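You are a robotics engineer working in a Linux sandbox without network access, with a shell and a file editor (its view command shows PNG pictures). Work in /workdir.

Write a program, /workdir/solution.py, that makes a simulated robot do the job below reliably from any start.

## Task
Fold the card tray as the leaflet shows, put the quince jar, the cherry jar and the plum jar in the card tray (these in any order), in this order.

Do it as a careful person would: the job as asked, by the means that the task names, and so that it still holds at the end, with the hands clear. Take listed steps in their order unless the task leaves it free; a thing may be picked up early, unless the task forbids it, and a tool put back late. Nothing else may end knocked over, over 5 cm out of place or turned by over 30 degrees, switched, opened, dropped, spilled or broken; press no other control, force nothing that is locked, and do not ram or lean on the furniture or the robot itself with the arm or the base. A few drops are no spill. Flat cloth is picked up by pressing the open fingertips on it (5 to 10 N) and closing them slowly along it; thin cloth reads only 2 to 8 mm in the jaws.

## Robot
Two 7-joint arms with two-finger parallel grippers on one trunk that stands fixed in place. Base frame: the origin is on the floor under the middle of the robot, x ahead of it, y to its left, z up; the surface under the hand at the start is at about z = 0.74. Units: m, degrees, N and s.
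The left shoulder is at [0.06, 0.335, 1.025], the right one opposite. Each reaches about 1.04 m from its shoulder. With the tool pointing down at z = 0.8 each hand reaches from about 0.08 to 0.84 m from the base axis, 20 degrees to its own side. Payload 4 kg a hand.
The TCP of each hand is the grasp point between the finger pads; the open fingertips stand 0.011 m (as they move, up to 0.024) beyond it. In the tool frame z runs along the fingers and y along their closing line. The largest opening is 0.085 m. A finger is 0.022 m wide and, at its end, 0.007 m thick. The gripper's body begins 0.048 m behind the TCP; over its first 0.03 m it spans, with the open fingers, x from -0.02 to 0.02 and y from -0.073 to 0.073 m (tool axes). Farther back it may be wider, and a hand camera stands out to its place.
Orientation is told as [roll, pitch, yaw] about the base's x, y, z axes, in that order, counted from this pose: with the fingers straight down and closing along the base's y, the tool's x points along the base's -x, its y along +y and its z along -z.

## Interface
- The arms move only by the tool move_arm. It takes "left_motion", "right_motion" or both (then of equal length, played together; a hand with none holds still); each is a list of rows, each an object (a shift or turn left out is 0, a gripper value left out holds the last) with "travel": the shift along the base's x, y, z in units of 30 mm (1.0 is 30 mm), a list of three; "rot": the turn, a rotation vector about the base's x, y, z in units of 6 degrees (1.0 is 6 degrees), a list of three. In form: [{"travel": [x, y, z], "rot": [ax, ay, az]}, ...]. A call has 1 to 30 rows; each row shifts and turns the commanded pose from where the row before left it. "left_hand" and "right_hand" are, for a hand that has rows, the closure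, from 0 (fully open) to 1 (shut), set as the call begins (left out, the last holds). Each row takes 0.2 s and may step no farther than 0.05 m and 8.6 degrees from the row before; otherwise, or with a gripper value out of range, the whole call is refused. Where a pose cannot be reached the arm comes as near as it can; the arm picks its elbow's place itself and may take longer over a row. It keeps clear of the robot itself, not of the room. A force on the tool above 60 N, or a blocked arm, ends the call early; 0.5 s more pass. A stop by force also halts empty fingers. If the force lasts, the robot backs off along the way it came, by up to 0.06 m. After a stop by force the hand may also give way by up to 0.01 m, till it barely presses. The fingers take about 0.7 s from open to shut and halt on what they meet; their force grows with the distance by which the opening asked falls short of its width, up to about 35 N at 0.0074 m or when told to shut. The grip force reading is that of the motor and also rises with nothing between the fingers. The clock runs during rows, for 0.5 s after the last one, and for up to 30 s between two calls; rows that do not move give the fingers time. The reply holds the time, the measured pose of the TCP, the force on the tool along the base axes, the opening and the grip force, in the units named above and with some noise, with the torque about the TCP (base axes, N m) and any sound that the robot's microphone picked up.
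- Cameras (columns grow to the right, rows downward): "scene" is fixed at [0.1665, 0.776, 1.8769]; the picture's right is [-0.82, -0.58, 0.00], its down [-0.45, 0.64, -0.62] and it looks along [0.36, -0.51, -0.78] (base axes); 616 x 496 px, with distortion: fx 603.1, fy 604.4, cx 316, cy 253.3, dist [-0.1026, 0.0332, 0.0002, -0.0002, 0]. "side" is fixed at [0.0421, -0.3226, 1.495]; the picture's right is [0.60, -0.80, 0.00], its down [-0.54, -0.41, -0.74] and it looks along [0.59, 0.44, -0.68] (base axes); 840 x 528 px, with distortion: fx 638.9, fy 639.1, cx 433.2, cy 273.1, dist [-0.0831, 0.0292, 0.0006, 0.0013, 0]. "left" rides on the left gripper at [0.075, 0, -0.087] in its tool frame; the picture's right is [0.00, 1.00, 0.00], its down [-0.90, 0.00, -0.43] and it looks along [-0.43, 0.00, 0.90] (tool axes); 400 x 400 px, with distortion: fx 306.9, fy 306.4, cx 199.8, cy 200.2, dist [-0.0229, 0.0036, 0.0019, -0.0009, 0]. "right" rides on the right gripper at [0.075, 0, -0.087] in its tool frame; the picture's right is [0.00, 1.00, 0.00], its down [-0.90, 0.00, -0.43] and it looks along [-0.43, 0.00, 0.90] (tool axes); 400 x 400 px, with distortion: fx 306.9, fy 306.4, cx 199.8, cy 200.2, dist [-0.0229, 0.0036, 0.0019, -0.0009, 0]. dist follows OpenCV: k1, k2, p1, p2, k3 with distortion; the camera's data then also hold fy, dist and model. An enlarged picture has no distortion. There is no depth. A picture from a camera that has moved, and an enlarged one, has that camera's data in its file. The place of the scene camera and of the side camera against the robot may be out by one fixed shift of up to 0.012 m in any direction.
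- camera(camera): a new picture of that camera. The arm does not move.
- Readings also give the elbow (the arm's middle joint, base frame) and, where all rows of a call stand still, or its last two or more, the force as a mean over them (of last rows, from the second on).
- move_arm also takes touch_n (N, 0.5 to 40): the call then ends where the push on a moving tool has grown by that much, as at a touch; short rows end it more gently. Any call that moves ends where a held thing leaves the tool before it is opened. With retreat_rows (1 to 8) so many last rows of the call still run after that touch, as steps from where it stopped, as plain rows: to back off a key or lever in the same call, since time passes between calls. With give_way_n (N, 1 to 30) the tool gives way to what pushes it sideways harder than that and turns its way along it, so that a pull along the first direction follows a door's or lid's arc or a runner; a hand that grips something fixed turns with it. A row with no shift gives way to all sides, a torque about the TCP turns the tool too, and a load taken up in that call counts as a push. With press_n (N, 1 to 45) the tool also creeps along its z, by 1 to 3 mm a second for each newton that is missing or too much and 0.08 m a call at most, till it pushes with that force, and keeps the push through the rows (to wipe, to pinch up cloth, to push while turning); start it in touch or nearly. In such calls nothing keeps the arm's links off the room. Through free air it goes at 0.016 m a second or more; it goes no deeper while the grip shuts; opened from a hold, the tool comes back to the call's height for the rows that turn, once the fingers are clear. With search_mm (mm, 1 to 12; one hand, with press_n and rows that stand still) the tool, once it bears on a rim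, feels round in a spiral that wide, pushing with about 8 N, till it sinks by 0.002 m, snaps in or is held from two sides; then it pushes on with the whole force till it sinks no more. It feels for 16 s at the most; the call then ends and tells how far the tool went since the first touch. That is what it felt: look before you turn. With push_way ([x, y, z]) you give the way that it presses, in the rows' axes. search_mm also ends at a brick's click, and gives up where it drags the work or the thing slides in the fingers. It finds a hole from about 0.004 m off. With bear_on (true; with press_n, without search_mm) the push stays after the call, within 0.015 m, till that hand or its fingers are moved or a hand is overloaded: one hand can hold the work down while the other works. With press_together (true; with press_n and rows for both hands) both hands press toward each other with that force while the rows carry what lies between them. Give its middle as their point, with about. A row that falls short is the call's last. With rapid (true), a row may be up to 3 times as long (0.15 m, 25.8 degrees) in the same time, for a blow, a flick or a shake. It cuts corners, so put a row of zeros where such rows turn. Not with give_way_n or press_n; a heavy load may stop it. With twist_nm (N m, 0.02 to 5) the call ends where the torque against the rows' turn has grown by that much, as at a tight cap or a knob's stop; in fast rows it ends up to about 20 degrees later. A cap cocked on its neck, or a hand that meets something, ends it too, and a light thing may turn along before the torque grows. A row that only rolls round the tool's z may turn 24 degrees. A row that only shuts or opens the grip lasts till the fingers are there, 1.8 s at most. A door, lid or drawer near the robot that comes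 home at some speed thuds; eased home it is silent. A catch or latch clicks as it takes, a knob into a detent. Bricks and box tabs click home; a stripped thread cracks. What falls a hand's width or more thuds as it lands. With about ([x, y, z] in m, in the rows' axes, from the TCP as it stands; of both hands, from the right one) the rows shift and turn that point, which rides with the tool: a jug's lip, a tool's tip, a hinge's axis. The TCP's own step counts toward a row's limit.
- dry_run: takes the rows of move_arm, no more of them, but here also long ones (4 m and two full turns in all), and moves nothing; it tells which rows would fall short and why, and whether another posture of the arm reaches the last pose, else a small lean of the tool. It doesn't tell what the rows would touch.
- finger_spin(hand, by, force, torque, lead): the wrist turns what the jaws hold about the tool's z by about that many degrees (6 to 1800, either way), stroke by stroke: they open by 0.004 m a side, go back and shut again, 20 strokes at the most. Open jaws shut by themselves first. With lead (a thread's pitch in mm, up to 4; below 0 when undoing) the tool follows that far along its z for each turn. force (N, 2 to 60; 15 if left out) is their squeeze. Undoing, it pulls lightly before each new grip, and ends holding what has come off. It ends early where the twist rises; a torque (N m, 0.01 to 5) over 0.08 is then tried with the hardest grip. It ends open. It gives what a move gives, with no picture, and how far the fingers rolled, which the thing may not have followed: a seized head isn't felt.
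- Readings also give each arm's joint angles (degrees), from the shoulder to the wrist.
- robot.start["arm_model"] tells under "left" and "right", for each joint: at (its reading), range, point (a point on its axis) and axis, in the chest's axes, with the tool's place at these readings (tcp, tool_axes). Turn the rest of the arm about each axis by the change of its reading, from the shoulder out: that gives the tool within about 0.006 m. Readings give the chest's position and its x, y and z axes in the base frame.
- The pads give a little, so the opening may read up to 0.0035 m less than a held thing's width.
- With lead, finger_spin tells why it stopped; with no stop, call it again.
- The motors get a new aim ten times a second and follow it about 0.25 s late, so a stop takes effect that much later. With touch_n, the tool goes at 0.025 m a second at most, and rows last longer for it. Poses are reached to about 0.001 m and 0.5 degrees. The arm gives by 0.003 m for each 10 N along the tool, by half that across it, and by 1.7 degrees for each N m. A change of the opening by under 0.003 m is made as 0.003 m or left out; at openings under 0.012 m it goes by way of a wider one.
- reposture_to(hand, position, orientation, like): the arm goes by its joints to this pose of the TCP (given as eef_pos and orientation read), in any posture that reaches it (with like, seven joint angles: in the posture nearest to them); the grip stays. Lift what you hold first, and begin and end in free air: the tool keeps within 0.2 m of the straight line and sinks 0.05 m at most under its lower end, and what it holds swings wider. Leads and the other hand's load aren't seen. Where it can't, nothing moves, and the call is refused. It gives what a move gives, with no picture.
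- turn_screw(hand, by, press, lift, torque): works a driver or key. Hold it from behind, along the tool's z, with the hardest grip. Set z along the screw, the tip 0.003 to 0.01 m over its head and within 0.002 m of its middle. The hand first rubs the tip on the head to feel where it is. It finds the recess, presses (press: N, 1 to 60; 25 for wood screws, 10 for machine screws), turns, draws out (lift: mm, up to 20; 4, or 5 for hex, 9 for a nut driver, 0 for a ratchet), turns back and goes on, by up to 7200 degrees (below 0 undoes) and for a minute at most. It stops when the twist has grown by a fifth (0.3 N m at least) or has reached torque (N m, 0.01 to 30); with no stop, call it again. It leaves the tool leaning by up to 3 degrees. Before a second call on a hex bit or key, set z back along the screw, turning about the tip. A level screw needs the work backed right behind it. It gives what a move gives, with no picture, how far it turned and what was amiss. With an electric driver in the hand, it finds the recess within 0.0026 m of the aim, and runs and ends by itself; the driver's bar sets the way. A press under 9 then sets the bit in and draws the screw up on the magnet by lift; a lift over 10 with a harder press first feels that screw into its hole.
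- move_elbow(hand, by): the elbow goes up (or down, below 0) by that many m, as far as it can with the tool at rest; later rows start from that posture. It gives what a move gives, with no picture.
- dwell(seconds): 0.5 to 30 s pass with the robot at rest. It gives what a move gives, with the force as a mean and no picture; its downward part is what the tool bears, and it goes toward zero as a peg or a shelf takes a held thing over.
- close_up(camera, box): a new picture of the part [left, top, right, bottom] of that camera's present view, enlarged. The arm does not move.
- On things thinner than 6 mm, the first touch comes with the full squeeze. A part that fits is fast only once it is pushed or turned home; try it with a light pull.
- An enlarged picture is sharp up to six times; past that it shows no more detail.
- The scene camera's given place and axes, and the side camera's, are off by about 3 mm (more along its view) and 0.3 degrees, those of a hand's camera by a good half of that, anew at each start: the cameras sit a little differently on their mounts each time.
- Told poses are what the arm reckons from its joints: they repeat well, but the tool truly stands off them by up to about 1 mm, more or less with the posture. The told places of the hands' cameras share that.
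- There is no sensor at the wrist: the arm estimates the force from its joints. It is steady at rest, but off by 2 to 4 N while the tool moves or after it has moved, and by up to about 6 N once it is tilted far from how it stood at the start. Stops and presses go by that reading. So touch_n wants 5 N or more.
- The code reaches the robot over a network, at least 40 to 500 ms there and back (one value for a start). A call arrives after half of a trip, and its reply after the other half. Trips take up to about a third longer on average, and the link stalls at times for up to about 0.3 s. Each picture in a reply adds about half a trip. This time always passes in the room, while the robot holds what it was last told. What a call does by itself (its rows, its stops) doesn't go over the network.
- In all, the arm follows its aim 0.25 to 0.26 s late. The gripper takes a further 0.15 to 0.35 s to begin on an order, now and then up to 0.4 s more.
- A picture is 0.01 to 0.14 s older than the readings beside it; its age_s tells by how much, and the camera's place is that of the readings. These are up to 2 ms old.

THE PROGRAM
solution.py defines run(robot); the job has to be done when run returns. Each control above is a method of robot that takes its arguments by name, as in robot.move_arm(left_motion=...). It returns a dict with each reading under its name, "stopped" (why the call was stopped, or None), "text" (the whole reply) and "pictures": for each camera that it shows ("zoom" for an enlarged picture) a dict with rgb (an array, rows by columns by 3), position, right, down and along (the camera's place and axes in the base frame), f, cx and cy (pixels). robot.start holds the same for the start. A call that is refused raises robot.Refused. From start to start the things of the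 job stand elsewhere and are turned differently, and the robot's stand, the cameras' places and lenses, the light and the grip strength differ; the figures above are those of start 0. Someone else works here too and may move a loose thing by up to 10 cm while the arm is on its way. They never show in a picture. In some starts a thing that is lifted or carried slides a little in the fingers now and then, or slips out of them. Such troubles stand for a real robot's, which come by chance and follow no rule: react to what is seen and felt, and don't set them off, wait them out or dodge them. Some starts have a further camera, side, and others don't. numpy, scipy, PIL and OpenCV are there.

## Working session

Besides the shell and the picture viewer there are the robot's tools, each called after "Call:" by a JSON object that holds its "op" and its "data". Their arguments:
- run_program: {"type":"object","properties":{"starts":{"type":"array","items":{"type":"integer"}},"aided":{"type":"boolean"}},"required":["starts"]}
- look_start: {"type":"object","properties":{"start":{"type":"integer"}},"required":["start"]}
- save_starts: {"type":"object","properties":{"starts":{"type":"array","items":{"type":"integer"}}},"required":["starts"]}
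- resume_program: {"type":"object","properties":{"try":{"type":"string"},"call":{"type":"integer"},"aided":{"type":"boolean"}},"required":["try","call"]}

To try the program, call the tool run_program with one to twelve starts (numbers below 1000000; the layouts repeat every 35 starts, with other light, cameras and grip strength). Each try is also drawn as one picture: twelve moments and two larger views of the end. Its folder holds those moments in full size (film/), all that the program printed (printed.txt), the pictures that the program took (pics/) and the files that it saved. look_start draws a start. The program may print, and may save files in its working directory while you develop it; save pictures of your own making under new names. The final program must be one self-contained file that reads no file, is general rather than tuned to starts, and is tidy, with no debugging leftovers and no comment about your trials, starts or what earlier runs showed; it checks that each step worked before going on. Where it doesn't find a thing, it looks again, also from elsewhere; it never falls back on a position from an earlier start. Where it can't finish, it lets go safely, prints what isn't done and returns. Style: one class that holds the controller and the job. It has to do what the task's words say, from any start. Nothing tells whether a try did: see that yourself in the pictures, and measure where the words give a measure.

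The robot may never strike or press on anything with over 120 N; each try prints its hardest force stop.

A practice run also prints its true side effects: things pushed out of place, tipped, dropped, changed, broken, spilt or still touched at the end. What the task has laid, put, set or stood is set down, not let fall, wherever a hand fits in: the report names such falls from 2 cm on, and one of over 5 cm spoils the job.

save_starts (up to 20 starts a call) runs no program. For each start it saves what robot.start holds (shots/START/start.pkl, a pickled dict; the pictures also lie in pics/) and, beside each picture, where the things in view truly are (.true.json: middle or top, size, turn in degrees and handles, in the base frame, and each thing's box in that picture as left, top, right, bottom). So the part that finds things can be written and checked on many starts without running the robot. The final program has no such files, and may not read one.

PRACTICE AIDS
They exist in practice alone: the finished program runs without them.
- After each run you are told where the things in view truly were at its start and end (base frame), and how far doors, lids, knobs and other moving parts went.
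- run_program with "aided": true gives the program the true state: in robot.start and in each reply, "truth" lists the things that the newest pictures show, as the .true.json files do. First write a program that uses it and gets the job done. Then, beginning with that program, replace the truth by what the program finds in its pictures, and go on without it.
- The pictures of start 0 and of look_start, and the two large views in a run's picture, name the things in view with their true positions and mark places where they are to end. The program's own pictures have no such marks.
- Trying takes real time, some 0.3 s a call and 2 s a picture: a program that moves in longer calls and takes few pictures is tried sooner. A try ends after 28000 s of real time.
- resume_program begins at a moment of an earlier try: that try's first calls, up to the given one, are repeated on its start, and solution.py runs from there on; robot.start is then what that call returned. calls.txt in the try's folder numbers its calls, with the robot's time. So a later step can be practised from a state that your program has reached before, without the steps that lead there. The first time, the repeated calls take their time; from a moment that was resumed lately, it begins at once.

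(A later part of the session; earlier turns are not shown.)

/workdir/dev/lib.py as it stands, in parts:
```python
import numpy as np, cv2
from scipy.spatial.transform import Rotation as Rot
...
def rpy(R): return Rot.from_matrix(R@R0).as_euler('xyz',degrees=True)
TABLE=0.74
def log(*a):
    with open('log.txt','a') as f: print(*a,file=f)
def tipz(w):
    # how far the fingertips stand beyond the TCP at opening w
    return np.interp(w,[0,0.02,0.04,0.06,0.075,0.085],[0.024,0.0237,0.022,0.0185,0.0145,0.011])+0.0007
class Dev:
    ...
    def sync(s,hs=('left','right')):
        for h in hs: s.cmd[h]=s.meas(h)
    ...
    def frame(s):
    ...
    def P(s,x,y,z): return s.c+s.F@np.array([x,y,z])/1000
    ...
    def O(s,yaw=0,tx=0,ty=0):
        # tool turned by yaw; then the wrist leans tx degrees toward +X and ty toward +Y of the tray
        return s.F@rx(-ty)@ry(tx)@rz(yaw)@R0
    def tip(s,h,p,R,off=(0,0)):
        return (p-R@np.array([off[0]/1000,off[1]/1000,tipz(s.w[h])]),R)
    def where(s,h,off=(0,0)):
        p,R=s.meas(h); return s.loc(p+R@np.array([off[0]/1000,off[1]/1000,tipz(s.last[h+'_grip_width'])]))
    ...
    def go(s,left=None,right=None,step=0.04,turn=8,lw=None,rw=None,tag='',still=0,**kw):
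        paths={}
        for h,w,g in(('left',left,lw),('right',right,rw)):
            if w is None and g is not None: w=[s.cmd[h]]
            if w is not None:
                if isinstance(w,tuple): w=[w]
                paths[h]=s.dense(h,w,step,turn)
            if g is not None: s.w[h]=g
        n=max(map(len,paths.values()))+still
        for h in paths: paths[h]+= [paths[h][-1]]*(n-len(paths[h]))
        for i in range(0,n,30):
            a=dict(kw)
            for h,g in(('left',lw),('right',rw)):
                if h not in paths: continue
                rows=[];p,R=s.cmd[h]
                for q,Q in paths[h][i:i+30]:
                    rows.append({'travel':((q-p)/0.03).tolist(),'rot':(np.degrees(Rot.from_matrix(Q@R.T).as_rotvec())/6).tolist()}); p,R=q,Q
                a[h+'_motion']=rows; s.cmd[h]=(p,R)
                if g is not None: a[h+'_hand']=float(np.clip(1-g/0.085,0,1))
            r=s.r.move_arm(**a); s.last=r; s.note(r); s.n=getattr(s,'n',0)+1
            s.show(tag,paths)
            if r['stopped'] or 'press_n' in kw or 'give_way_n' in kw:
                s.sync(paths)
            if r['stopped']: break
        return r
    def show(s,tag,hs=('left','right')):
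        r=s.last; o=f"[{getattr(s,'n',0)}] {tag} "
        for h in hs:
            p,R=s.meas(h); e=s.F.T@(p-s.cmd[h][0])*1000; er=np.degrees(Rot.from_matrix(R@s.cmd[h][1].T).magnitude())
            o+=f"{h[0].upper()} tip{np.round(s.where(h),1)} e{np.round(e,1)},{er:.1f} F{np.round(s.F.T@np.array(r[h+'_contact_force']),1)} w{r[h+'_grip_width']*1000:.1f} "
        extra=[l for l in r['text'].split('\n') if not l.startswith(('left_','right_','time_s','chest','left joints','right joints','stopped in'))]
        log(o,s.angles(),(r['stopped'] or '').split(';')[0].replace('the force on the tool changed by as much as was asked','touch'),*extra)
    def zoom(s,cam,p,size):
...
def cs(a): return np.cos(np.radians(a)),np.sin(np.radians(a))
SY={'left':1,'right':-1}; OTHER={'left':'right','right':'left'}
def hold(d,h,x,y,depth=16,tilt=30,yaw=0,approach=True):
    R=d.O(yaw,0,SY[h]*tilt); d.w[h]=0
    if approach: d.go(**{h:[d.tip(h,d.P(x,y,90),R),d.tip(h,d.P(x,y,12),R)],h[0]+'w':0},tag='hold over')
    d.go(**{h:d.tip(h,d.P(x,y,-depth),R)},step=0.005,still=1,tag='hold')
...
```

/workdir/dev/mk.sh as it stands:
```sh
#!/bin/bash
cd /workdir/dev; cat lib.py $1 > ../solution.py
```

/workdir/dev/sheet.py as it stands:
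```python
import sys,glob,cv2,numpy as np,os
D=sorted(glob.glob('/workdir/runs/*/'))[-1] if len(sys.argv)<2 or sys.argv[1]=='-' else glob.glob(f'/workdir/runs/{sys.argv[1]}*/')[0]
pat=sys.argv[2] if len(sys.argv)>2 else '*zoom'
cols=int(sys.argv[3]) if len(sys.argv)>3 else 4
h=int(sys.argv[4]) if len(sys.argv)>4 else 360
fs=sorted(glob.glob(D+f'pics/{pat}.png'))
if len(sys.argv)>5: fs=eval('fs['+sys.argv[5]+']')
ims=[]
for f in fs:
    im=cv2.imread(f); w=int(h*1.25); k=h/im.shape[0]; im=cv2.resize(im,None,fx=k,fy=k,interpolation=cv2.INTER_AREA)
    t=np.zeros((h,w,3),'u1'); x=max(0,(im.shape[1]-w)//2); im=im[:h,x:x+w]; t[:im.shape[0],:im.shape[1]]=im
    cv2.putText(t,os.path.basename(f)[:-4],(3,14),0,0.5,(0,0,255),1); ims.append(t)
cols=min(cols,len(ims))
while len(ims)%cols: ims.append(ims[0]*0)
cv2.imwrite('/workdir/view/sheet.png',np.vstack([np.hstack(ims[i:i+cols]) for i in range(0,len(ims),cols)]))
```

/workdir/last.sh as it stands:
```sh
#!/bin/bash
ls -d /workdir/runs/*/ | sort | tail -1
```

View /workdir/view/sheet.png

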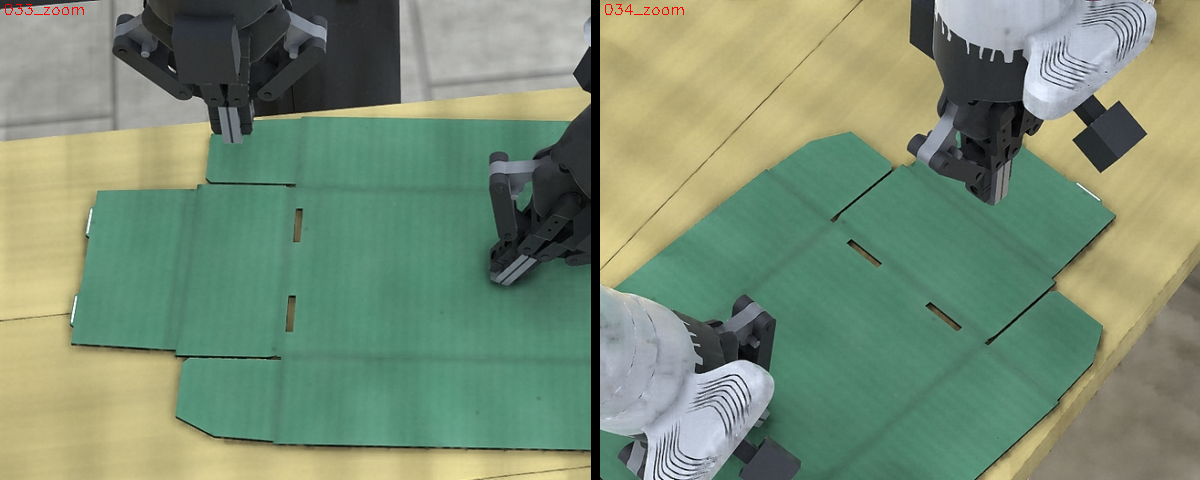

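```bash
cd /workdir/dev && python3 - <<'EOF'
s=open('lib.py').read()
s=s.replace("""            s.show(tag,paths)
""","""            s.show(tag,paths)
            with open('raw.pkl','ab') as f: pickle.dump((tag,list(paths),dict(s.cmd),{k:v for k,v in r.items() if k not in('pictures','text')}),f)
""").replace("import numpy as np, cv2","import numpy as np, cv2, pickle")
open('lib.py','w').write(s)
EOF
cat > e10.py <<'EOF'
def run(robot):
    d=Dev(robot); d.frame(); log(d.c,d.a)
    d.w['right']=0
    R=d.O(); T=lambda x,y,z: d.tip('right',d.P(x,y,z),R)
    d.go(right=[T(170,-120,60),T(170,-120,5)],rw=0,tag='over')
    d.go(right=T(170,-120,-10),step=0.004,still=2,tag='table press')
    for x,y in [(175,-120),(165,-120),(170,-116),(170,-124),(170,-120),(200,-120),(160,-120),(170,-150),(170,-110)]:
        d.go(right=T(x,y,-10),step=0.004,still=2,tag=f'table {x} {y}')
    d.go(right=[T(170,-110,30),T(0,0,30),T(0,0,6)],tag='over')
    d.go(right=T(0,0,-8),step=0.004,still=2,tag='card press')
    for x,y in [(30,0),(40,0),(10,0),(-10,0),(0,-25),(0,20),(0,0)]:
        d.go(right=T(x,y,-8),step=0.004,still=2,tag=f'drag {x} {y}')
    d.go(right=[T(0,0,30),T(0,-60,30)],tag='over'); d.frame()
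    hold(d,'left',0,40,18)
    d.go(right=T(0,-60,6),tag='over')
    d.go(right=T(0,-60,-4),step=0.004,still=2,tag='card press')
    for x,y in [(20,-60),(-20,-60),(0,-80),(0,-50)]:
        d.go(right=T(x,y,-4),step=0.004,still=2,tag=f'rub {x} {y}')
    RL=d.O(0,0,30)
    for x,y in [(-5,40),(-10,40),(-5,44),(-5,36)]:
        d.go(left=d.tip('left',d.P(x,y,-18),RL),step=0.004,still=2,tag=f'hold {x} {y}')
EOF
./mk.sh e10.py
```

```text
(no output)
```

Call:
{"op": "run_program", "data": {"starts": [20], "aided": true}}

```text
start 20: the program ran to its end; ended at 69 s after 33 calls; force stops 0; side effects: harvest is still touched; picture: runs/013_start20/film.png
truly, at the start (base frame, m): card tray middle [0.498, 0.08, 0.741], turned -98.0 degrees; quince jar middle [0.54, 0.473, 0.776], turned -148.0 degrees; card tray inside top [0.502, 0.08, 0.743], turned -98.0 degrees; cherry jar middle [0.515, -0.421, 0.776], turned -160.0 degrees; plum jar middle [0.5, -0.311, 0.776], turned -101.0 degrees; card tray front wall middle [0.401, 0.095, 0.741], turned to 0.0 degrees (shut 90.0, open 0.0); card tray left front ear middle [0.424, 0.243, 0.741], turned to 0.0 degrees (shut 90.0, open 0.0); card tray left outer wall middle [0.52, 0.234, 0.741], turned to 0.0 degrees (shut 90.0, open 0.0); card tray right inner wall middle [0.465, -0.141, 0.741], turned to 0.0 degrees (shut 90.0, open 0.0); card tray left wall top middle [0.525, 0.268, 0.741], turned to 0.0 degrees (shut 90.0, open 0.0); card tray right wall top middle [0.47, -0.108, 0.741], turned to 0.0 degrees (shut 90.0, open 0.0); card tray back wall middle [0.595, 0.066, 0.741], turned to 0.0 degrees (shut 90.0, open 0.0); card tray left inner wall middle [0.53, 0.302, 0.741], turned to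 0.0 degrees (shut 90.0, open 0.0); card tray left back ear middle [0.615, 0.215, 0.741], turned to 0.0 degrees (shut 90.0, open 0.0); card tray right outer wall middle [0.475, -0.073, 0.741], turned to 0.0 degrees (shut 90.0, open 0.0); card tray right front ear middle [0.38, -0.054, 0.741], turned to 0.0 degrees (shut 90.0, open 0.0)
truly, at the end (base frame, m): card tray middle [0.498, 0.08, 0.741], turned -98.0 degrees; quince jar middle [0.54, 0.473, 0.776], turned -148.0 degrees; card tray inside top [0.502, 0.08, 0.743], turned -98.0 degrees; cherry jar middle [0.515, -0.421, 0.776], turned -160.0 degrees; plum jar middle [0.5, -0.311, 0.776], turned -101.0 degrees; card tray left outer wall middle [0.521, 0.233, 0.741], turned to 0.0 degrees (shut 90.0, open 0.0); card tray back wall middle [0.595, 0.066, 0.741], turned to 0.0 degrees (shut 90.0, open 0.0); card tray right outer wall middle [0.476, -0.073, 0.741], turned to 0.0 degrees (shut 90.0, open 0.0); card tray front wall middle [0.401, 0.094, 0.741], turned to 0.0 degrees (shut 90.0, open 0.0); card tray right back ear middle [0.572, -0.082, 0.742], turned to 0.0 degrees (shut 90.0, open 0.0); card tray left front ear middle [0.424, 0.242, 0.741], turned to 0.0 degrees (shut 90.0, open 0.0); card tray left wall top middle [0.526, 0.268, 0.741], turned to -0.0 degrees (shut 90.0, open 0.0); card tray left back ear middle [0.616, 0.214, 0.741], turned to 0.0 degrees (shut 90.0, open 0.0); card tray right wall top middle [0.471, -0.108, 0.741], turned to -0.0 degrees (shut 90.0, open 0.0); card tray right front ear middle [0.381, -0.054, 0.742], turned to 0.0 degrees (shut 90.0, open 0.0); card tray right inner wall middle [0.466, -0.142, 0.742], turned to -0.0 degrees (shut 90.0, open 0.0)
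truly, parts that move: card tray front wall turns from 90 (shut) to 0 (open) degrees: 0 at the start, 0 to 0 on the way, 0 at the end; card tray left front ear turns from 90 (shut) to 0 (open) degrees: 0 at the start, 0 to 0 on the way, 0 at the end; card tray left outer wall turns from 90 (shut) to 0 (open) degrees: 0 at the start, 0 to 0 on the way, 0 at the end; card tray right inner wall turns from 90 (shut) to 0 (open) degrees: 0 at the start, 0 to 0 on the way, -0 at the end; card tray left wall top turns from 90 (shut) to 0 (open) degrees: 0 at the start, 0 to 0 on the way, -0 at the end; card tray right wall top turns from 90 (shut) to 0 (open) degrees: 0 at the start, 0 to 0 on the way, -0 at the end; card tray back wall turns from 90 (shut) to 0 (open) degrees: 0 at the start, 0 to 0 on the way, 0 at the end; card tray left inner wall turns from 90 (shut) to 0 (open) degrees: 0 at the start, 0 to 0 on the way, -0 at the end
```

```bash
cd /workdir; D=$(./last.sh); cat $D/log.txt; cat > dev/kin.py <<'EOF'
import pickle,numpy as np
from scipy.spatial.transform import Rotation as Rot
st=pickle.load(open('/workdir/shots/20/start.pkl','rb')); M=st['arm_model']
def fk(h,q):
    m=M[h]; R=np.eye(3); t=np.zeros(3); pts=[];axs=[]
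    for p,a,dq in zip(np.array(m['point']),np.array(m['axis']),np.radians(np.array(q)-m['at'])):
        pts.append(R@p+t); axs.append(R@a)
        Q=Rot.from_rotvec(a/np.linalg.norm(a)*dq).as_matrix(); t=t+R@(p-Q@p); R=R@Q
    tcp=R@np.array(m['tcp'])+t; pts=np.array(pts);axs=np.array(axs)
    J=np.vstack([np.cross(axs,tcp-pts).T,axs.T])
    return tcp+[0,0,1.0248],R@np.array(m['tool_axes']).T,J,pts+[0,0,1.0248]
def raw(D):
    out=[];f=open(D+'/raw.pkl','rb')
    try:
        while 1: out.append(pickle.load(f))
    except EOFError: return out
EOF
cat > dev/fitk.py <<EOF
from kin import *
from scipy.optimize import nnls
np.set_printoptions(precision=2,suppress=True,linewidth=200)
R0=np.diag([-1.,1,-1]); A=[];b=[]
for tag,hs,cmd,r in raw('$D'):
    for h in hs:
        F=np.r_[r[h+'_contact_force'],r[h+'_ft_torque']]
        if np.linalg.norm(F[:3])<8: continue
        p,R,J,_=fk(h,r[h+'_joint angles'])
        Rm=Rot.from_euler('xyz',r[h+'_orientation'],degrees=True).as_matrix()@R0
        e=np.r_[np.array(r[h+'_eef_pos'])-cmd[h][0],Rot.from_matrix(Rm@cmd[h][1].T).as_rotvec()]
        W=np.r_[1,1,1,.15,.15,.15]*1000
        A.append(J*(J.T@F)*W[:,None]); b.append(e*W)
A=np.vstack(A);b=np.hstack(b); c,_=nnls(A,b); print(1/np.maximum(c,1e-9)); print((A@c-b).reshape(-1,6).std(0))
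G=np.array([[1,1,1,1,0,0,0],[0,0,0,0,1,1,1]]).T; c,_=nnls(A@G,b); print(1/c,(A@G@c-b).reshape(-1,6).std(0))
EOF
cd dev; python3 fitk.py
```

```text
[0.498 0.08  0.74 ] -8.339976065723533
[1] over R tip[ 170.  -120.3    5.4] e[-0.1 -0.2  0.4],0.2 F[ 0.5  0.2 -0.3] w0.0  |[0 0 1] a0 t0 
[2] table press R tip[ 169.8 -120.3    0.2] e[-0.3 -0.3 10.2],0.2 F[-5.1 -4.4 14.2] w0.0  |[0 0 1] a0 t0 
[3] table 175 -120 R tip[ 172.  -119.5   -0.1] e[-3.   0.6  9.9],0.1 F[-9.6 -3.9 17.5] w0.0  |[0 0 1] a0 t0 
[4] table 165 -120 R tip[ 172.1 -119.5    0.1] e[ 6.7  0.3 10.1],1.1 F[ 6.4  0.9 13.4] w0.0  |[0 0 1] a0 t0 
[5] table 170 -116 R tip[ 172.1 -119.5   -0.1] e[ 1.9 -3.3  9.9],0.5 F[-3.5 -7.6 17.3] w0.0  |[0 0 1] a0 t0 
[6] table 170 -124 R tip[ 172.1 -119.5    0. ] e[ 1.9  4.3 10. ],0.7 F[ 0.1  3.3 14.6] w0.0  |[0 0 1] a0 t0 
[7] table 170 -120 R tip[ 172.1 -119.5   -0.1] e[2.  0.5 9.9],0.4 F[-1.7 -2.  16.2] w0.0  |[0 0 1] a0 t0 
[8] table 200 -120 R tip[ 196.5 -116.4    0.2] e[-3.5  3.6 10.2],0.1 F[-8.4 -0.3 17.3] w0.0  |[0 0 1] a0 t0 
[9] table 160 -120 R tip[ 167.2 -119.8    0.3] e[ 6.8  0.1 10.3],1.2 F[ 8.9  0.4 13.3] w0.0  |[0 0 1] a0 t0 
[10] table 170 -150 R tip[ 168.  -141.1    0. ] e[-2.1  8.6 10. ],0.9 F[-2.9  8.6 14.1] w0.0  |[0 0 1] a0 t0 
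[11] table 170 -110 R tip[ 174.4 -115.6    0. ] e[ 4.2 -5.4 10. ],0.9 F[  1.3 -10.8  16. ] w0.0  |[0 0 1] a0 t0 
[12] over R tip[11.3 -7.3 30.3] e[11.2 -7.3 24.3],0.3 F[ 0.5 -0.4 -0.3] w0.0  |[0 0 1] a0 t0  right hand out of reach, approached as far as the arm can: row 7 (row 7: the arm would meet the other arm; short by 0.014 m and 0.0 degrees)
[13] card press R tip[11.2 -7.9 15.8] e[11.2 -7.9 23.8],0.2 F[ 1.  -0.7  0.7] w0.0  |[0 0 1] a0 t0 
[14] drag 30 0 R tip[40.9 -7.5 15.2] e[10.8 -7.5 23.2],0.2 F[ 0.3 -0.8  0.7] w0.0  |[0 0 1] a0 t0 
[15] drag 40 0 R tip[50.6 -7.  15.2] e[10.5 -6.9 23.2],0.2 F[ 0.3 -0.9 -0.8] w0.0  |[0 0 1] a0 t0 
[16] drag 10 0 R tip[21.1 -7.8 15.6] e[11.  -7.7 23.6],0.2 F[ 1.  -0.3 -0.9] w0.0  |[0 0 1] a0 t0 
[17] drag -10 0 R tip[10.9 -7.6 15.9] e[20.8 -7.5 23.9],0.2 F[1.4 0.4 0.1] w0.0  |[0 0 1] a0 t0  right hand out of reach, approached as far as the arm can: row 4 (row 4: the arm would meet the other arm; short by 0.004 m and 0.0 degrees)
[18] drag 0 -25 R tip[ 20.8 -32.1  15.9] e[20.7 -7.  23.9],0.2 F[-0.4  1.5 -0.2] w0.0  |[0 0 1] a0 t0 
[19] drag 0 20 R tip[20.3 12.5 15.3] e[20.3 -7.4 23.3],0.2 F[ 0.9 -0.3 -0.1] w0.0  |[0 0 1] a0 t0 
[20] drag 0 0 R tip[20.6 -7.7 16.4] e[20.5 -7.7 24.4],0.2 F[ 0.6 -0.1 -0.4] w0.0  |[0 0 1] a0 t0 
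[21] over R tip[ 20.  -68.7  54. ] e[19.9 -8.7 24. ],0.2 F[ 1.5 -1.7 -0.1] w0.0  |[0 0 1] a0 t0 
[22] hold over L tip[-0.3 39.7 11.6] e[-0.3 -0.2 -0.5],0.4 F[-0.3  3.   4.4] w0.0  |[0 0 1] a0 t0 
[23] hold L tip[ 0.1 40.3  2.6] e[ 0.   0.6 20.4],0.8 F[-10.1   8.8  47. ] w0.0  |[0 0 1] a0 t0 
[24] over R tip[ 19.9 -67.9  29.5] e[19.8 -7.9 23.5],0.2 F[ 1.5 -1.   0.2] w0.0  |[0 0 1] a0 t0 
[25] card press R tip[ 20.2 -68.2  20.1] e[20.1 -8.2 24.1],0.2 F[ 0.7 -0.9  0.6] w0.0  |[0 0 1] a0 t0 
[26] rub 20 -60 R tip[ 39.5 -68.5  20.1] e[19.4 -8.5 24.1],0.2 F[-0.3 -0.3  0.6] w0.0  |[0 0 1] a0 t0 
[27] rub -20 -60 R tip[  0.2 -68.   19.8] e[20.2 -7.9 23.8],0.2 F[ 1.1 -1.   0.4] w0.0  |[0 0 1] a0 t0 
[28] rub 0 -80 R tip[ 19.7 -87.8  19.8] e[19.6 -7.7 23.8],0.2 F[-0.1  0.9 -0.7] w0.0  |[0 0 1] a0 t0 
[29] rub 0 -50 R tip[ 19.8 -58.   19.8] e[19.8 -7.9 23.8],0.2 F[ 0.8 -1.4 -0.1] w0.0  |[0 0 1] a0 t0 
[30] hold -5 40 L tip[ 0.3 40.1  2.6] e[ 5.2  0.4 20.4],1.2 F[-2.1  7.4 45.3] w0.0  |[0 0 1] a0 t0 
[31] hold -10 40 L tip[ 0.4 40.1  2.6] e[10.   0.5 20.4],1.6 F[ 4.8  6.5 44.7] w0.0  |[0 0 1] a0 t0 
[32] hold -5 44 L tip[ 0.4 40.1  2.7] e[ 5.1 -3.5 20.4],1.4 F[-1.8  1.7 45.7] w0.0  |[0 0 1] a0 t0 
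[33] hold -5 36 L tip[ 0.4 40.1  2.5] e[ 5.2  4.3 20.4],0.9 F[-4.  13.6 48.3] w0.0  |[0 0 1] a0 t0 
[1.01e+03 5.53e+02 8.02e+02 1.00e+09 2.32e+02 2.83e+02 1.00e+09]
[0.93 2.33 2.96 0.4  0.56 0.68]
[721.15 436.93] [1.06 2.22 2.96 0.15 0.68 0.94]
```

```bash
cd /workdir/dev && python3 - <<'EOF'
s=open('lib.py').read()
s=s.replace("""            if r['stopped'] or 'press_n' in kw or 'give_way_n' in kw:
                s.sync(paths)
            if r['stopped']: break""","""            short=[h for h in paths if h+' hand out of reach' in r['text']]
            if r['stopped'] or 'press_n' in kw or 'give_way_n' in kw:
                s.sync(paths)
            s.sync(short)
            if r['stopped'] or short: break""")
s+='''
def park(d,h):
    d.go(**{h:d.tip(h,d.P(-30,SY[h]*300,220),d.O())},tag='park')
'''
open('lib.py','w').write(s)
s=open('e10.py').read()
a=s.index("    d.go(right=[T(170,-120,60)"); b=s.index("    d.go(right=[T(170,-110,30)")
s=s[:a]+"    park(d,'left')\n"+s[b:].replace("[T(170,-110,30),T(0,0,30),T(0,0,6)],","[T(0,0,30),T(0,0,6)],rw=0,").replace("T(0,0,-8)","T(0,0,-12)").replace("T(x,y,-8)","T(x,y,-12)")
s=s[:s.index("    RL=d.O(0,0,30)")]
open('e11.py','w').write(s)
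EOF
./mk.sh e11.py
```

```text
(no output)
```

Call:
{"op": "run_program", "data": {"starts": [20], "aided": true}}

```text
start 20: the program ran to its end; ended at 44 s after 19 calls; force stops 0; side effects: harvest is still touched; picture: runs/014_start20/film.png
truly, at the start (base frame, m): card tray middle [0.498, 0.08, 0.741], turned -98.0 degrees; quince jar middle [0.54, 0.473, 0.776], turned -148.0 degrees; card tray inside top [0.502, 0.08, 0.743], turned -98.0 degrees; cherry jar middle [0.515, -0.421, 0.776], turned -160.0 degrees; plum jar middle [0.5, -0.311, 0.776], turned -101.0 degrees; card tray front wall middle [0.401, 0.095, 0.741], turned to 0.0 degrees (shut 90.0, open 0.0); card tray left front ear middle [0.424, 0.243, 0.741], turned to 0.0 degrees (shut 90.0, open 0.0); card tray left outer wall middle [0.52, 0.234, 0.741], turned to 0.0 degrees (shut 90.0, open 0.0); card tray right inner wall middle [0.465, -0.141, 0.741], turned to 0.0 degrees (shut 90.0, open 0.0); card tray left wall top middle [0.525, 0.268, 0.741], turned to 0.0 degrees (shut 90.0, open 0.0); card tray right wall top middle [0.47, -0.108, 0.741], turned to 0.0 degrees (shut 90.0, open 0.0); card tray back wall middle [0.595, 0.066, 0.741], turned to 0.0 degrees (shut 90.0, open 0.0); card tray left inner wall middle [0.53, 0.302, 0.741], turned to 0.0 degrees (shut 90.0, open 0.0); card tray left back ear middle [0.615, 0.215, 0.741], turned to 0.0 degrees (shut 90.0, open 0.0); card tray right outer wall middle [0.475, -0.073, 0.741], turned to 0.0 degrees (shut 90.0, open 0.0); card tray right front ear middle [0.38, -0.054, 0.741], turned to 0.0 degrees (shut 90.0, open 0.0)
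truly, at the end (base frame, m): card tray middle [0.498, 0.083, 0.741], turned -98.0 degrees; quince jar middle [0.54, 0.473, 0.776], turned -148.0 degrees; card tray inside top [0.502, 0.083, 0.743], turned -98.0 degrees; cherry jar middle [0.515, -0.421, 0.776], turned -160.0 degrees; plum jar middle [0.5, -0.311, 0.776], turned -101.0 degrees; card tray left outer wall middle [0.521, 0.237, 0.741], turned to 0.0 degrees (shut 90.0, open 0.0); card tray right outer wall middle [0.476, -0.07, 0.741], turned to 0.0 degrees (shut 90.0, open 0.0); card tray front wall middle [0.401, 0.098, 0.742], turned to 0.0 degrees (shut 90.0, open 0.0); card tray back wall middle [0.595, 0.069, 0.742], turned to 0.0 degrees (shut 90.0, open 0.0); card tray left front ear middle [0.424, 0.246, 0.742], turned to 0.0 degrees (shut 90.0, open 0.0); card tray right back ear middle [0.572, -0.079, 0.742], turned to 0.0 degrees (shut 90.0, open 0.0); card tray left wall top middle [0.526, 0.271, 0.741], turned to 0.0 degrees (shut 90.0, open 0.0); card tray left back ear middle [0.616, 0.217, 0.742], turned to 0.0 degrees (shut 90.0, open 0.0); card tray right wall top middle [0.47, -0.105, 0.742], turned to -0.0 degrees (shut 90.0, open 0.0); card tray right front ear middle [0.381, -0.051, 0.742], turned to 0.0 degrees (shut 90.0, open 0.0); card tray left inner wall middle [0.531, 0.305, 0.742], turned to -0.0 degrees (shut 90.0, open 0.0)
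truly, parts that move: card tray front wall turns from 90 (shut) to 0 (open) degrees: 0 at the start, 0 to 0 on the way, 0 at the end; card tray left front ear turns from 90 (shut) to 0 (open) degrees: 0 at the start, 0 to 0 on the way, 0 at the end; card tray left outer wall turns from 90 (shut) to 0 (open) degrees: 0 at the start, 0 to 0 on the way, 0 at the end; card tray right inner wall turns from 90 (shut) to 0 (open) degrees: 0 at the start, 0 to 0 on the way, -0 at the end; card tray left wall top turns from 90 (shut) to 0 (open) degrees: 0 at the start, 0 to 0 on the way, 0 at the end; card tray right wall top turns from 90 (shut) to 0 (open) degrees: 0 at the start, 0 to 0 on the way, -0 at the end; card tray back wall turns from 90 (shut) to 0 (open) degrees: 0 at the start, 0 to 0 on the way, 0 at the end; card tray left inner wall turns from 90 (shut) to 0 (open) degrees: 0 at the start, 0 to 0 on the way, -0 at the end
```

```bash
cd /workdir; D=$(./last.sh); cat $D/log.txt; cat > dev/fitk.py <<EOF
from kin import *
from scipy.optimize import nnls
np.set_printoptions(precision=3,suppress=True,linewidth=200)
R0=np.diag([-1.,1,-1]); A=[];b=[]
for tag,hs,cmd,r in raw('$D')+raw('/workdir/runs/013_start20'):
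    for h in hs:
        F=np.r_[r[h+'_contact_force'],r[h+'_ft_torque']]
        if np.linalg.norm(F[:3])<8: continue
        p,R,J,_=fk(h,r[h+'_joint angles'])
        Rm=Rot.from_euler('xyz',r[h+'_orientation'],degrees=True).as_matrix()@R0
        e=np.r_[np.array(r[h+'_eef_pos'])-cmd[h][0],Rot.from_matrix(Rm@cmd[h][1].T).as_rotvec()]
        W=np.r_[1,1,1,.15,.15,.15]*1000
        z=Rm[:,2]; a=np.r_[z*(z@F[:3]),0,0,0]; c=np.r_[F[:3],0,0,0]-a; t=np.r_[0,0,0,F[3:]]
        A.append(np.c_[J*(J.T@F),a,c,t]*W[:,None]); b.append(e*W)
A=np.vstack(A);b=np.hstack(b); c,_=nnls(A,b); print(1/np.maximum(c[:7],1e-9),c[7:]*1000); print((A@c-b).reshape(-1,6).std(0))
G=np.zeros((10,5)); G[:4,0]=1;G[4:7,1]=1;G[7:,2:]=np.eye(3); c,_=nnls(A@G,b); print(1/c[:2],c[2:]*1000,(A@G@c-b).reshape(-1,6).std(0))
EOF
cd dev; python3 fitk.py
```

```text
[0.498 0.08  0.74 ] -8.339976065723533
[1] park L tip[-30.3 300.8 220.2] e[-0.3  0.8  0.2],0.2 F[0.  1.1 1. ] w85.2  |[0 0 1] a0 t0 
[2] over R tip[-0.   0.6  6.7] e[-0.1  0.6  0.7],0.1 F[ 0.5 -0.9 -0.2] w0.0  |[0 0 1] a0 t0 
[3] card press R tip[-0.4  0.9  2.6] e[-0.5  0.8 14.6],0.2 F[-4.4 -6.6 22.4] w0.0  |[0 1 1] a0 t0 
[4] drag 30 0 R tip[25.   6.6  2.6] e[-4.9  6.3 14.6],0.8 F[-9.8 -1.8 20.9] w0.0  |[21  5  1] a0 t0 
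[5] drag 40 0 R tip[35.   6.9  2.5] e[-5.   6.5 14.5],0.8 F[-10.   -0.9  20.9] w0.0  |[29  6  1] a-1 t0 
[6] drag 10 0 R tip[19.4  2.7  2.7] e[ 9.   2.4 14.7],1.4 F[ 9.8 -0.7 19. ] w0.0  |[17  2  1] a-1 t0 
[7] drag -10 0 R tip[-1.1  2.6  2.7] e[ 8.5  2.3 14.7],1.4 F[ 9.3 -0.4 18.7] w0.0  |[0 3 1] a-1 t0 
[8] drag 0 -25 R tip[ -1.5 -13.7   2.3] e[-1.6 10.7 14.3],1.5 F[-3.1  8.4 19.4] w0.0  |[ -1 -10   1] a0 t0 
[9] drag 0 20 R tip[ 3.7 18.5  2.6] e[ 3.5 -1.5 14.6],0.7 F[  0.4 -11.1  23.4] w0.0  |[ 4 16  1] a-1 t0 
[10] drag 0 0 R tip[1.1 9.2 2.6] e[ 0.9  8.6 14.6],1.5 F[ 1.7  8.4 17.6] w0.0  |[1 8 1] a0 t0 
[11] over R tip[ -1.1 -60.4  30.4] e[-1.1 -0.5  0.4],0.2 F[ 1.2 -0.  -1.1] w0.0  |[0 3 1] a0 t0 
[12] hold over L tip[-0.7 39.7 11.6] e[-0.8 -0.3 -0.4],0.2 F[-0.4  1.6  3. ] w0.0  |[0 0 1] a0 t0 
[13] hold L tip[-0.8 40.3  2.4] e[-0.9  0.6 20.2],0.8 F[-11.7   7.2  47.7] w0.0  |[0 0 1] a0 t0 
[14] over R tip[ -1.9 -60.1   6.7] e[-1.9 -0.1  0.7],0.1 F[ 0.5 -0.7  0.4] w0.0  |[0 0 1] a0 t0 
[15] card press R tip[ -0.4 -60.2   2.7] e[-0.5 -0.2  6.7],0.2 F[-1.5 -3.7 11.9] w0.0  |[0 0 1] a0 t0 
[16] rub 20 -60 R tip[ 16.3 -56.8   2.5] e[-3.7  3.1  6.5],0.4 F[-6.5 -0.3 11.4] w0.0  |[0 0 1] a0 t0 
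[17] rub -20 -60 R tip[-15.8 -59.    2.5] e[3.9 0.8 6.5],0.8 F[ 6.9 -0.2  8.2] w0.0  |[0 0 1] a0 t0 
[18] rub 0 -80 R tip[ -3.1 -74.5   2.8] e[-3.2  5.2  6.8],0.7 F[-3.4  4.9  9.1] w0.0  |[0 0 1] a0 t0 
[19] rub 0 -50 R tip[  1.3 -52.4   2.7] e[ 1.1 -2.3  6.7],0.5 F[ 1.2 -8.2 10.6] w0.0  |[0 0 1] a0 t0 
[1.619e+03 9.889e+02 8.846e+02 1.894e+03 3.594e+02 3.927e+02 1.000e+09] [0.262 0.101 8.254]
[0.641 0.705 1.09  0.325 0.312 0.648]
[1111.061  671.371] [ 0.279  0.201 10.752] [0.565 0.947 1.073 0.596 0.402 0.7  ]
```

```bash
cd /workdir/dev && python3 - <<'EOF'
s=open('lib.py').read()
s=s[:s.index("def hold(d,h")]
s=s.replace("    def where(s,h","""    def jac(s,h):
        m=MODEL[h]; R=np.eye(3); t=np.zeros(3); pts=[];axs=[]
        for p,a,dq in zip(np.array(m['point']),np.array(m['axis']),np.radians(np.array(s.last[h+'_joint angles'])-m['at'])):
            pts.append(R@p+t); axs.append(R@a)
            Q=Rot.from_rotvec(a/np.linalg.norm(a)*dq).as_matrix(); t=t+R@(p-Q@p); R=R@Q
        tcp=R@np.array(m['tcp'])+t; pts=np.array(pts);axs=np.array(axs)
        return np.vstack([np.cross(axs,tcp-pts).T,axs.T])
    def load(s,h,pose,push):
        # pose to command so that the tool stands at pose while it pushes with push (tray axes)
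        p,R=pose; F=-s.F@np.array(push,float); z=R[:,2]; w=np.r_[F,np.cross(z*tipz(s.w[h]),F)]
        J=s.jac(h); e=J@((J.T@w)/np.array([1500,1000,900,1600,400,400,1500]))
        e[:3]+=0.00026*z*(z@F)+0.00011*(F-z*(z@F)); e[3:]+=0.008*w[3:]
        return p-e[:3],Rot.from_rotvec(-e[3:]).as_matrix()@R
    def where(s,h""")
import pickle
M=pickle.load(open('../shots/20/start.pkl','rb'))['arm_model']
s=s.replace("TABLE=0.74\n","TABLE=0.74\nMODEL="+repr(M)+"\n")
s+='''
def park(d,h):
    d.go(**{h:d.tip(h,d.P(-30,SY[h]*300,220),d.O())},tag='park')
def hold(d,h,x,y,push=(0,0,-42),tilt=30,yaw=0,approach=True):
    R=d.O(yaw,0,SY[h]*tilt); d.w[h]=0
    if approach: d.go(**{h:[d.tip(h,d.P(x,y,100),R),d.tip(h,d.P(x,y,12),R)],h[0]+'w':0},tag='hold over')
    d.go(**{h:d.load(h,d.tip(h,d.P(x,y,2.6),R),push)},step=0.005,still=1,tag='hold')
def wall(d,sx,h,Y,top=133,N=20):
    R=d.O(0,0,0); d.w[h]=0
    T=lambda x,z: d.tip(h,d.P(sx*x,Y,z),R)
    d.go(**{h:[T(146,100),T(146,10)],h[0]+'w':0},tag='wall over')
    d.go(**{h:d.load(h,T(144,0),(0,0,-3))},step=0.004,tag='table')
    def arc(a,n=N,dn=0):
        c,s=cs(a); t=6.1*min(1,a/15)
        return d.load(h,T(77.5+63*c,63.5*s),(sx*(-n*c-t*s),0,-n*s+t*c-dn))
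    d.go(**{h:arc(0,N,3)},step=0.004,still=1,tag='preload')
    d.go(**{h:[arc(a) for a in range(0,31,3)]},step=0.005,still=1,tag='arc')
    d.go(**{h:[arc(a) for a in range(35,66,5)]},step=0.008,still=1,tag='arc')
    d.go(**{h:[T(115,54),T(130,45),T(140,22)]},step=0.008,tag='off')
    def push(a):
        c,s=cs(a)
        if a<90: return T(77.5+63.5*c+1.5*s,63.5*s-13)
        return d.load(h,T(77.5+50*c+1.5*s,1.5+50*s),(-sx*7*s,0,7*c))
    d.go(**{h:[push(a) for a in np.linspace(35,top,15)]},step=0.008,still=1,tag='push')
    d.go(**{h:[push(a) for a in np.linspace(top,90,7)]+[T(90,55),T(95,100)]},step=0.01,tag='back')
def ear(d,sx,h,top=130,r=44,z=30):
    sy=SY[h]; R=d.O(0,0,0); d.w[h]=0
    def at(a,z=z,gap=0):
        c,s=cs(a)
        x=66.5-r*s+1.5*c+11*np.clip(c*4,-1,1)+gap*c; y=120+r*c+1.5*s+12.5*np.clip(s*4,-1,1)+gap*s
        return d.tip(h,d.P(sx*x,sy*y,z),R)
    d.go(**{h:[at(0,100,16),at(0,z,16)]},tag='ear over')
    d.go(**{h:[at(a) for a in np.linspace(0,top,16)]},step=0.01,still=1,tag='ear push')
    d.go(**{h:[at(a) for a in np.linspace(top,80,6)]+[at(75,z,5),at(75,100,5)]},step=0.012,tag='ear back')
'''
open('lib.py','w').write(s)
EOF
cat > e9.py <<'EOF'
def run(robot):
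    d=Dev(robot); d.frame(); log(d.c,d.a)
    hold(d,'left',0,15,(-8,0,-42))
    wall(d,-1,'right',-10)
    d.go(right=d.tip('right',d.P(0,-90,130),d.O()))
    hold(d,'left',0,15,(8,0,-42),approach=False)
    wall(d,1,'right',-10)
    d.frame()
    d.go(right=d.tip('right',d.P(95,-160,110),d.O()))
    ear(d,1,'right'); ear(d,-1,'right')
    d.zoom('scene',d.P(0,-120,40),0.3); d.zoom('side',d.P(0,-120,40),0.3)
    d.show('both')
EOF
./mk.sh e9.py
```

```text
(no output)
```

Call:
{"op": "run_program", "data": {"starts": [20], "aided": true}}

```text
start 20: the program ran to its end; ended at 75 s after 29 calls; force stops 0; side effects: harvest is still touched; picture: runs/015_start20/film.png
truly, at the start (base frame, m): card tray middle [0.498, 0.08, 0.741], turned -98.0 degrees; quince jar middle [0.54, 0.473, 0.776], turned -148.0 degrees; card tray inside top [0.502, 0.08, 0.743], turned -98.0 degrees; cherry jar middle [0.515, -0.421, 0.776], turned -160.0 degrees; plum jar middle [0.5, -0.311, 0.776], turned -101.0 degrees; card tray front wall middle [0.401, 0.095, 0.741], turned to 0.0 degrees (shut 90.0, open 0.0); card tray left front ear middle [0.424, 0.243, 0.741], turned to 0.0 degrees (shut 90.0, open 0.0); card tray left outer wall middle [0.52, 0.234, 0.741], turned to 0.0 degrees (shut 90.0, open 0.0); card tray right inner wall middle [0.465, -0.141, 0.741], turned to 0.0 degrees (shut 90.0, open 0.0); card tray left wall top middle [0.525, 0.268, 0.741], turned to 0.0 degrees (shut 90.0, open 0.0); card tray right wall top middle [0.47, -0.108, 0.741], turned to 0.0 degrees (shut 90.0, open 0.0); card tray back wall middle [0.595, 0.066, 0.741], turned to 0.0 degrees (shut 90.0, open 0.0); card tray left inner wall middle [0.53,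 0.302, 0.741], turned to 0.0 degrees (shut 90.0, open 0.0); card tray left back ear middle [0.615, 0.215, 0.741], turned to 0.0 degrees (shut 90.0, open 0.0); card tray right outer wall middle [0.475, -0.073, 0.741], turned to 0.0 degrees (shut 90.0, open 0.0); card tray right front ear middle [0.38, -0.054, 0.741], turned to 0.0 degrees (shut 90.0, open 0.0)
truly, at the end (base frame, m): card tray middle [0.5, 0.08, 0.741], turned -98.0 degrees; quince jar middle [0.54, 0.473, 0.776], turned -148.0 degrees; card tray inside top [0.504, 0.08, 0.743], turned -98.0 degrees; cherry jar middle [0.515, -0.421, 0.776], turned -160.0 degrees; plum jar middle [0.5, -0.311, 0.776], turned -101.0 degrees; card tray back wall middle [0.584, 0.069, 0.767], turned to 54.1 degrees (shut 90.0, open 0.0); card tray front wall middle [0.402, 0.094, 0.742], turned to 0.1 degrees (shut 90.0, open 0.0); card tray right outer wall middle [0.478, -0.073, 0.742], turned to 0.0 degrees (shut 90.0, open 0.0); card tray left outer wall middle [0.521, 0.234, 0.742], turned to 0.0 degrees (shut 90.0, open 0.0); card tray right wall top middle [0.473, -0.108, 0.742], turned to -0.0 degrees (shut 90.0, open 0.0); card tray right front ear middle [0.383, -0.055, 0.742], turned to 0.0 degrees (shut 90.0, open 0.0); card tray right inner wall middle [0.468, -0.142, 0.742], turned to -0.0 degrees (shut 90.0, open 0.0); card tray left back ear middle [0.604, 0.217, 0.766], turned to -1.2 degrees (shut 90.0, open 0.0); card tray left front ear middle [0.425, 0.242, 0.742], turned to 0.0 degrees (shut 90.0, open 0.0); card tray right back ear middle [0.563, -0.08, 0.766], turned to -1.5 degrees (shut 90.0, open 0.0); card tray left wall top middle [0.526, 0.268, 0.742], turned to 0.0 degrees (shut 90.0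, open 0.0)
truly, parts that move: card tray front wall turns from 90 (shut) to 0 (open) degrees: 0 at the start, 0 to 0.1 on the way, 0.1 at the end; card tray left front ear turns from 90 (shut) to 0 (open) degrees: 0 at the start, 0 to 0 on the way, 0 at the end; card tray left outer wall turns from 90 (shut) to 0 (open) degrees: 0 at the start, 0 to 0.1 on the way, 0 at the end; card tray right inner wall turns from 90 (shut) to 0 (open) degrees: 0 at the start, 0 to 0 on the way, -0 at the end; card tray left wall top turns from 90 (shut) to 0 (open) degrees: 0 at the start, 0 to 0 on the way, 0 at the end; card tray right wall top turns from 90 (shut) to 0 (open) degrees: 0 at the start, 0 to 0 on the way, -0 at the end; card tray back wall turns from 90 (shut) to 0 (open) degrees: 0 at the start, 0 to 135.4 on the way, 54.1 at the end; card tray left inner wall turns from 90 (shut) to 0 (open) degrees: 0 at the start, 0 to 0 on the way, 0 at the end
```

```bash
cd /workdir; D=$(./last.sh); cat $D/log.txt; tail -1 $D/calls.txt; python3 dev/sheet.py - '*zoom' 2 480
```

```text
[0.498 0.08  0.74 ] -8.339976065723533
[1] hold over L tip[-0.2 14.8 12. ] e[-0.1 -0.2  0. ],0.2 F[-0.2  1.4  3.2] w0.0  |[0 0 1] a0 t0 
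[2] hold L tip[-3.1 16.6  2.5] e[ 8.5 -2.  21.9],1.9 F[ 1.9  1.7 44.2] w0.0  |[0 0 1] a0 t0 
[3] wall over R tip[-145.2  -10.3    9. ] e[ 0.8 -0.4 -1. ],0.2 F[ 0.9 -0.6  0.1] w0.0  |[0 0 1] a0 t0 
[4] table R tip[-143.3  -10.    -0.2] e[0.8 0.5 1.4],0.3 F[ 0.3 -2.1  3.6] w0.0  |[0 0 1] a0 t0 
[5] preload R tip[-140.5  -10.     0.1] e[-13.7   2.7   0.6],1.8 F[-18.7  -0.3   3.4] w0.0  |[0 0 1] a0 t0 
[6] arc R tip[-116.9  -12.6   29.4] e[ 0.5  0.4 -0.9],0.2 F[ 0.3  1.6 -0.9] w0.0  |[3 0 1] a1 t0 
[7] arc R tip[-94.7 -14.2  49.1] e[ 0.2  0.4 -0.7],0.2 F[ 0.2  0.7 -0.6] w0.0  |[3 0 1] a1 t0 
[8] off R tip[-139.7   -9.3   20.9] e[ 0.3  0.7 -1.1],0.1 F[1.7 0.3 0.9] w0.0  |[3 0 1] a1 t0 
[9] push R tip[-40.6 -11.9  34.1] e[ 0.5 -0.4 -1.6],0.2 F[-0.4 -0.2 -0.2] w0.0  |[3 0 1] a1 t0 
[10] back R tip[-94.3 -10.2  98.9] e[ 0.6 -0.2 -1.1],0.2 F[ 1.4  0.1 -0.3] w0.0  |[3 0 1] a1 t0 
[11]  R tip[  0.7 -90.2 128.7] e[ 0.7 -0.3 -1.3],0.2 F[-0.2  0.1  0.3] w0.0  |[3 0 1] a1 t0 
[12] hold L tip[-1.7 17.4  2.6] e[ 0.1 -1.9 19.2],0.9 F[-9.1  3.6 41.9] w0.0  |[3 0 1] a1 t0 
[13] wall over R tip[145.8 -10.4   8.1] e[-0.3 -0.3 -1.9],0.2 F[ 0.1 -0.3 -1.1] w0.0  |[3 0 1] a1 t0 
[14] table R tip[144.5  -9.8   0.1] e[1.  0.6 2.4],0.2 F[-0.3 -1.2  4.5] w0.0  |[3 0 1] a1 t0 
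[15] preload R tip[143.   -9.8   0.1] e[17.2 -3.4  6.1],2.3 F[21.5  1.4  3.1] w0.0  |[3 0 1] a1 t0 
[16] arc R tip[133.7 -10.9  30.3] e[17.  -4.3  5.9],2.3 F[22.1  0.5  5.6] w0.0  BW=29 |[1 1 1] a0 t0 
[17] arc R tip[105.  -11.2  57.7] e[13.  -1.9 14.2],1.9 F[13.2 -0.7 15. ] w0.0  BW=66 |[1 1 1] a0 t0 
[18] off R tip[140.4 -10.5  20.8] e[ 0.5 -0.4 -1.2],0.2 F[ 1.1 -1.1  0.3] w0.0  BW=31 |[1 1 1] a0 t0 
[19] push R tip[ 45.1 -10.7  36.2] e[ 5.  -1.1  2.7],0.5 F[ 5.1 -1.1  4.5] w0.0  BW=135 LBE=-2 RBE=-2 |[1 1 1] a0 t0 
[20] back R tip[ 95.  -10.   98.5] e[ 0.1 -0.  -1.5],0.4 F[ 0.9  0.2 -0.4] w0.0  BW=70 LBE=-1 RBE=-1 |[1 1 1] a0 t0 
[21]  R tip[  95.8 -158.4  107.8] e[ 0.9  1.6 -2.2],0.2 F[ 1.1 -1.1 -0.3] w0.0  BW=70 LBE=-1 RBE=-1 |[0 0 1] a0 t0 
[22] ear over R tip[  92.6 -161.9   26. ] e[-2.2  2.1 -4. ],0.5 F[-1.5  0.4  0.5] w0.0  BW=34 LBE=-1 RBE=-3 |[ 0 -1  1] a0 t0 
[23] ear push R tip[  21.  -105.2   28.3] e[ 0.2  0.2 -1.7],0.2 F[ 0.9 -0.1  0.6] w0.0  BW=54 LBE=-1 RBE=-2 |[ 0 -1  1] a0 t0 
[24] ear back R tip[  36.9 -149.9   98.8] e[ 0.2  0.2 -1.2],0.1 F[ 0.2 -0.5 -0.8] w0.0  BW=54 LBE=-1 RBE=-2 |[ 0 -1  1] a0 t0 
[25] ear over R tip[ -95.3 -163.2   28.8] e[-0.2  0.8 -1.2],0.2 F[ 0.6  1.  -0.1] w0.0  BW=54 LBE=-1 RBE=-2 |[ 0 -1  1] a0 t0 
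[26] ear push R tip[ -20.6 -105.    29. ] e[ 0.3  0.4 -1. ],0.2 F[ 0.5 -0.2  0.1] w0.0  BW=54 LBE=-1 RBE=-2 |[ 0 -1  1] a0 t0 
[27] ear back R tip[ -36.3 -150.1   98.9] e[ 0.4  0.1 -1.1],0.1 F[ 0.4 -0.4 -0.7] w0.0  BW=54 LBE=-1 RBE=-2 |[ 1 -1  1] a0 t0 
[29] both L tip[-2.5 16.1  2.6] e[ 0.1 -2.  19.2],1.1 F[-7.8  4.5 42. ] w0.0 R tip[ -36.3 -150.1   98.9] e[ 0.4  0.1 -1.1],0.1 F[ 0.4 -0.4 -0.7] w0.0  BW=54 LBE=-1 RBE=-2 |[ 1 -1  1] a0 t0 
29 74.9 s close_up
```

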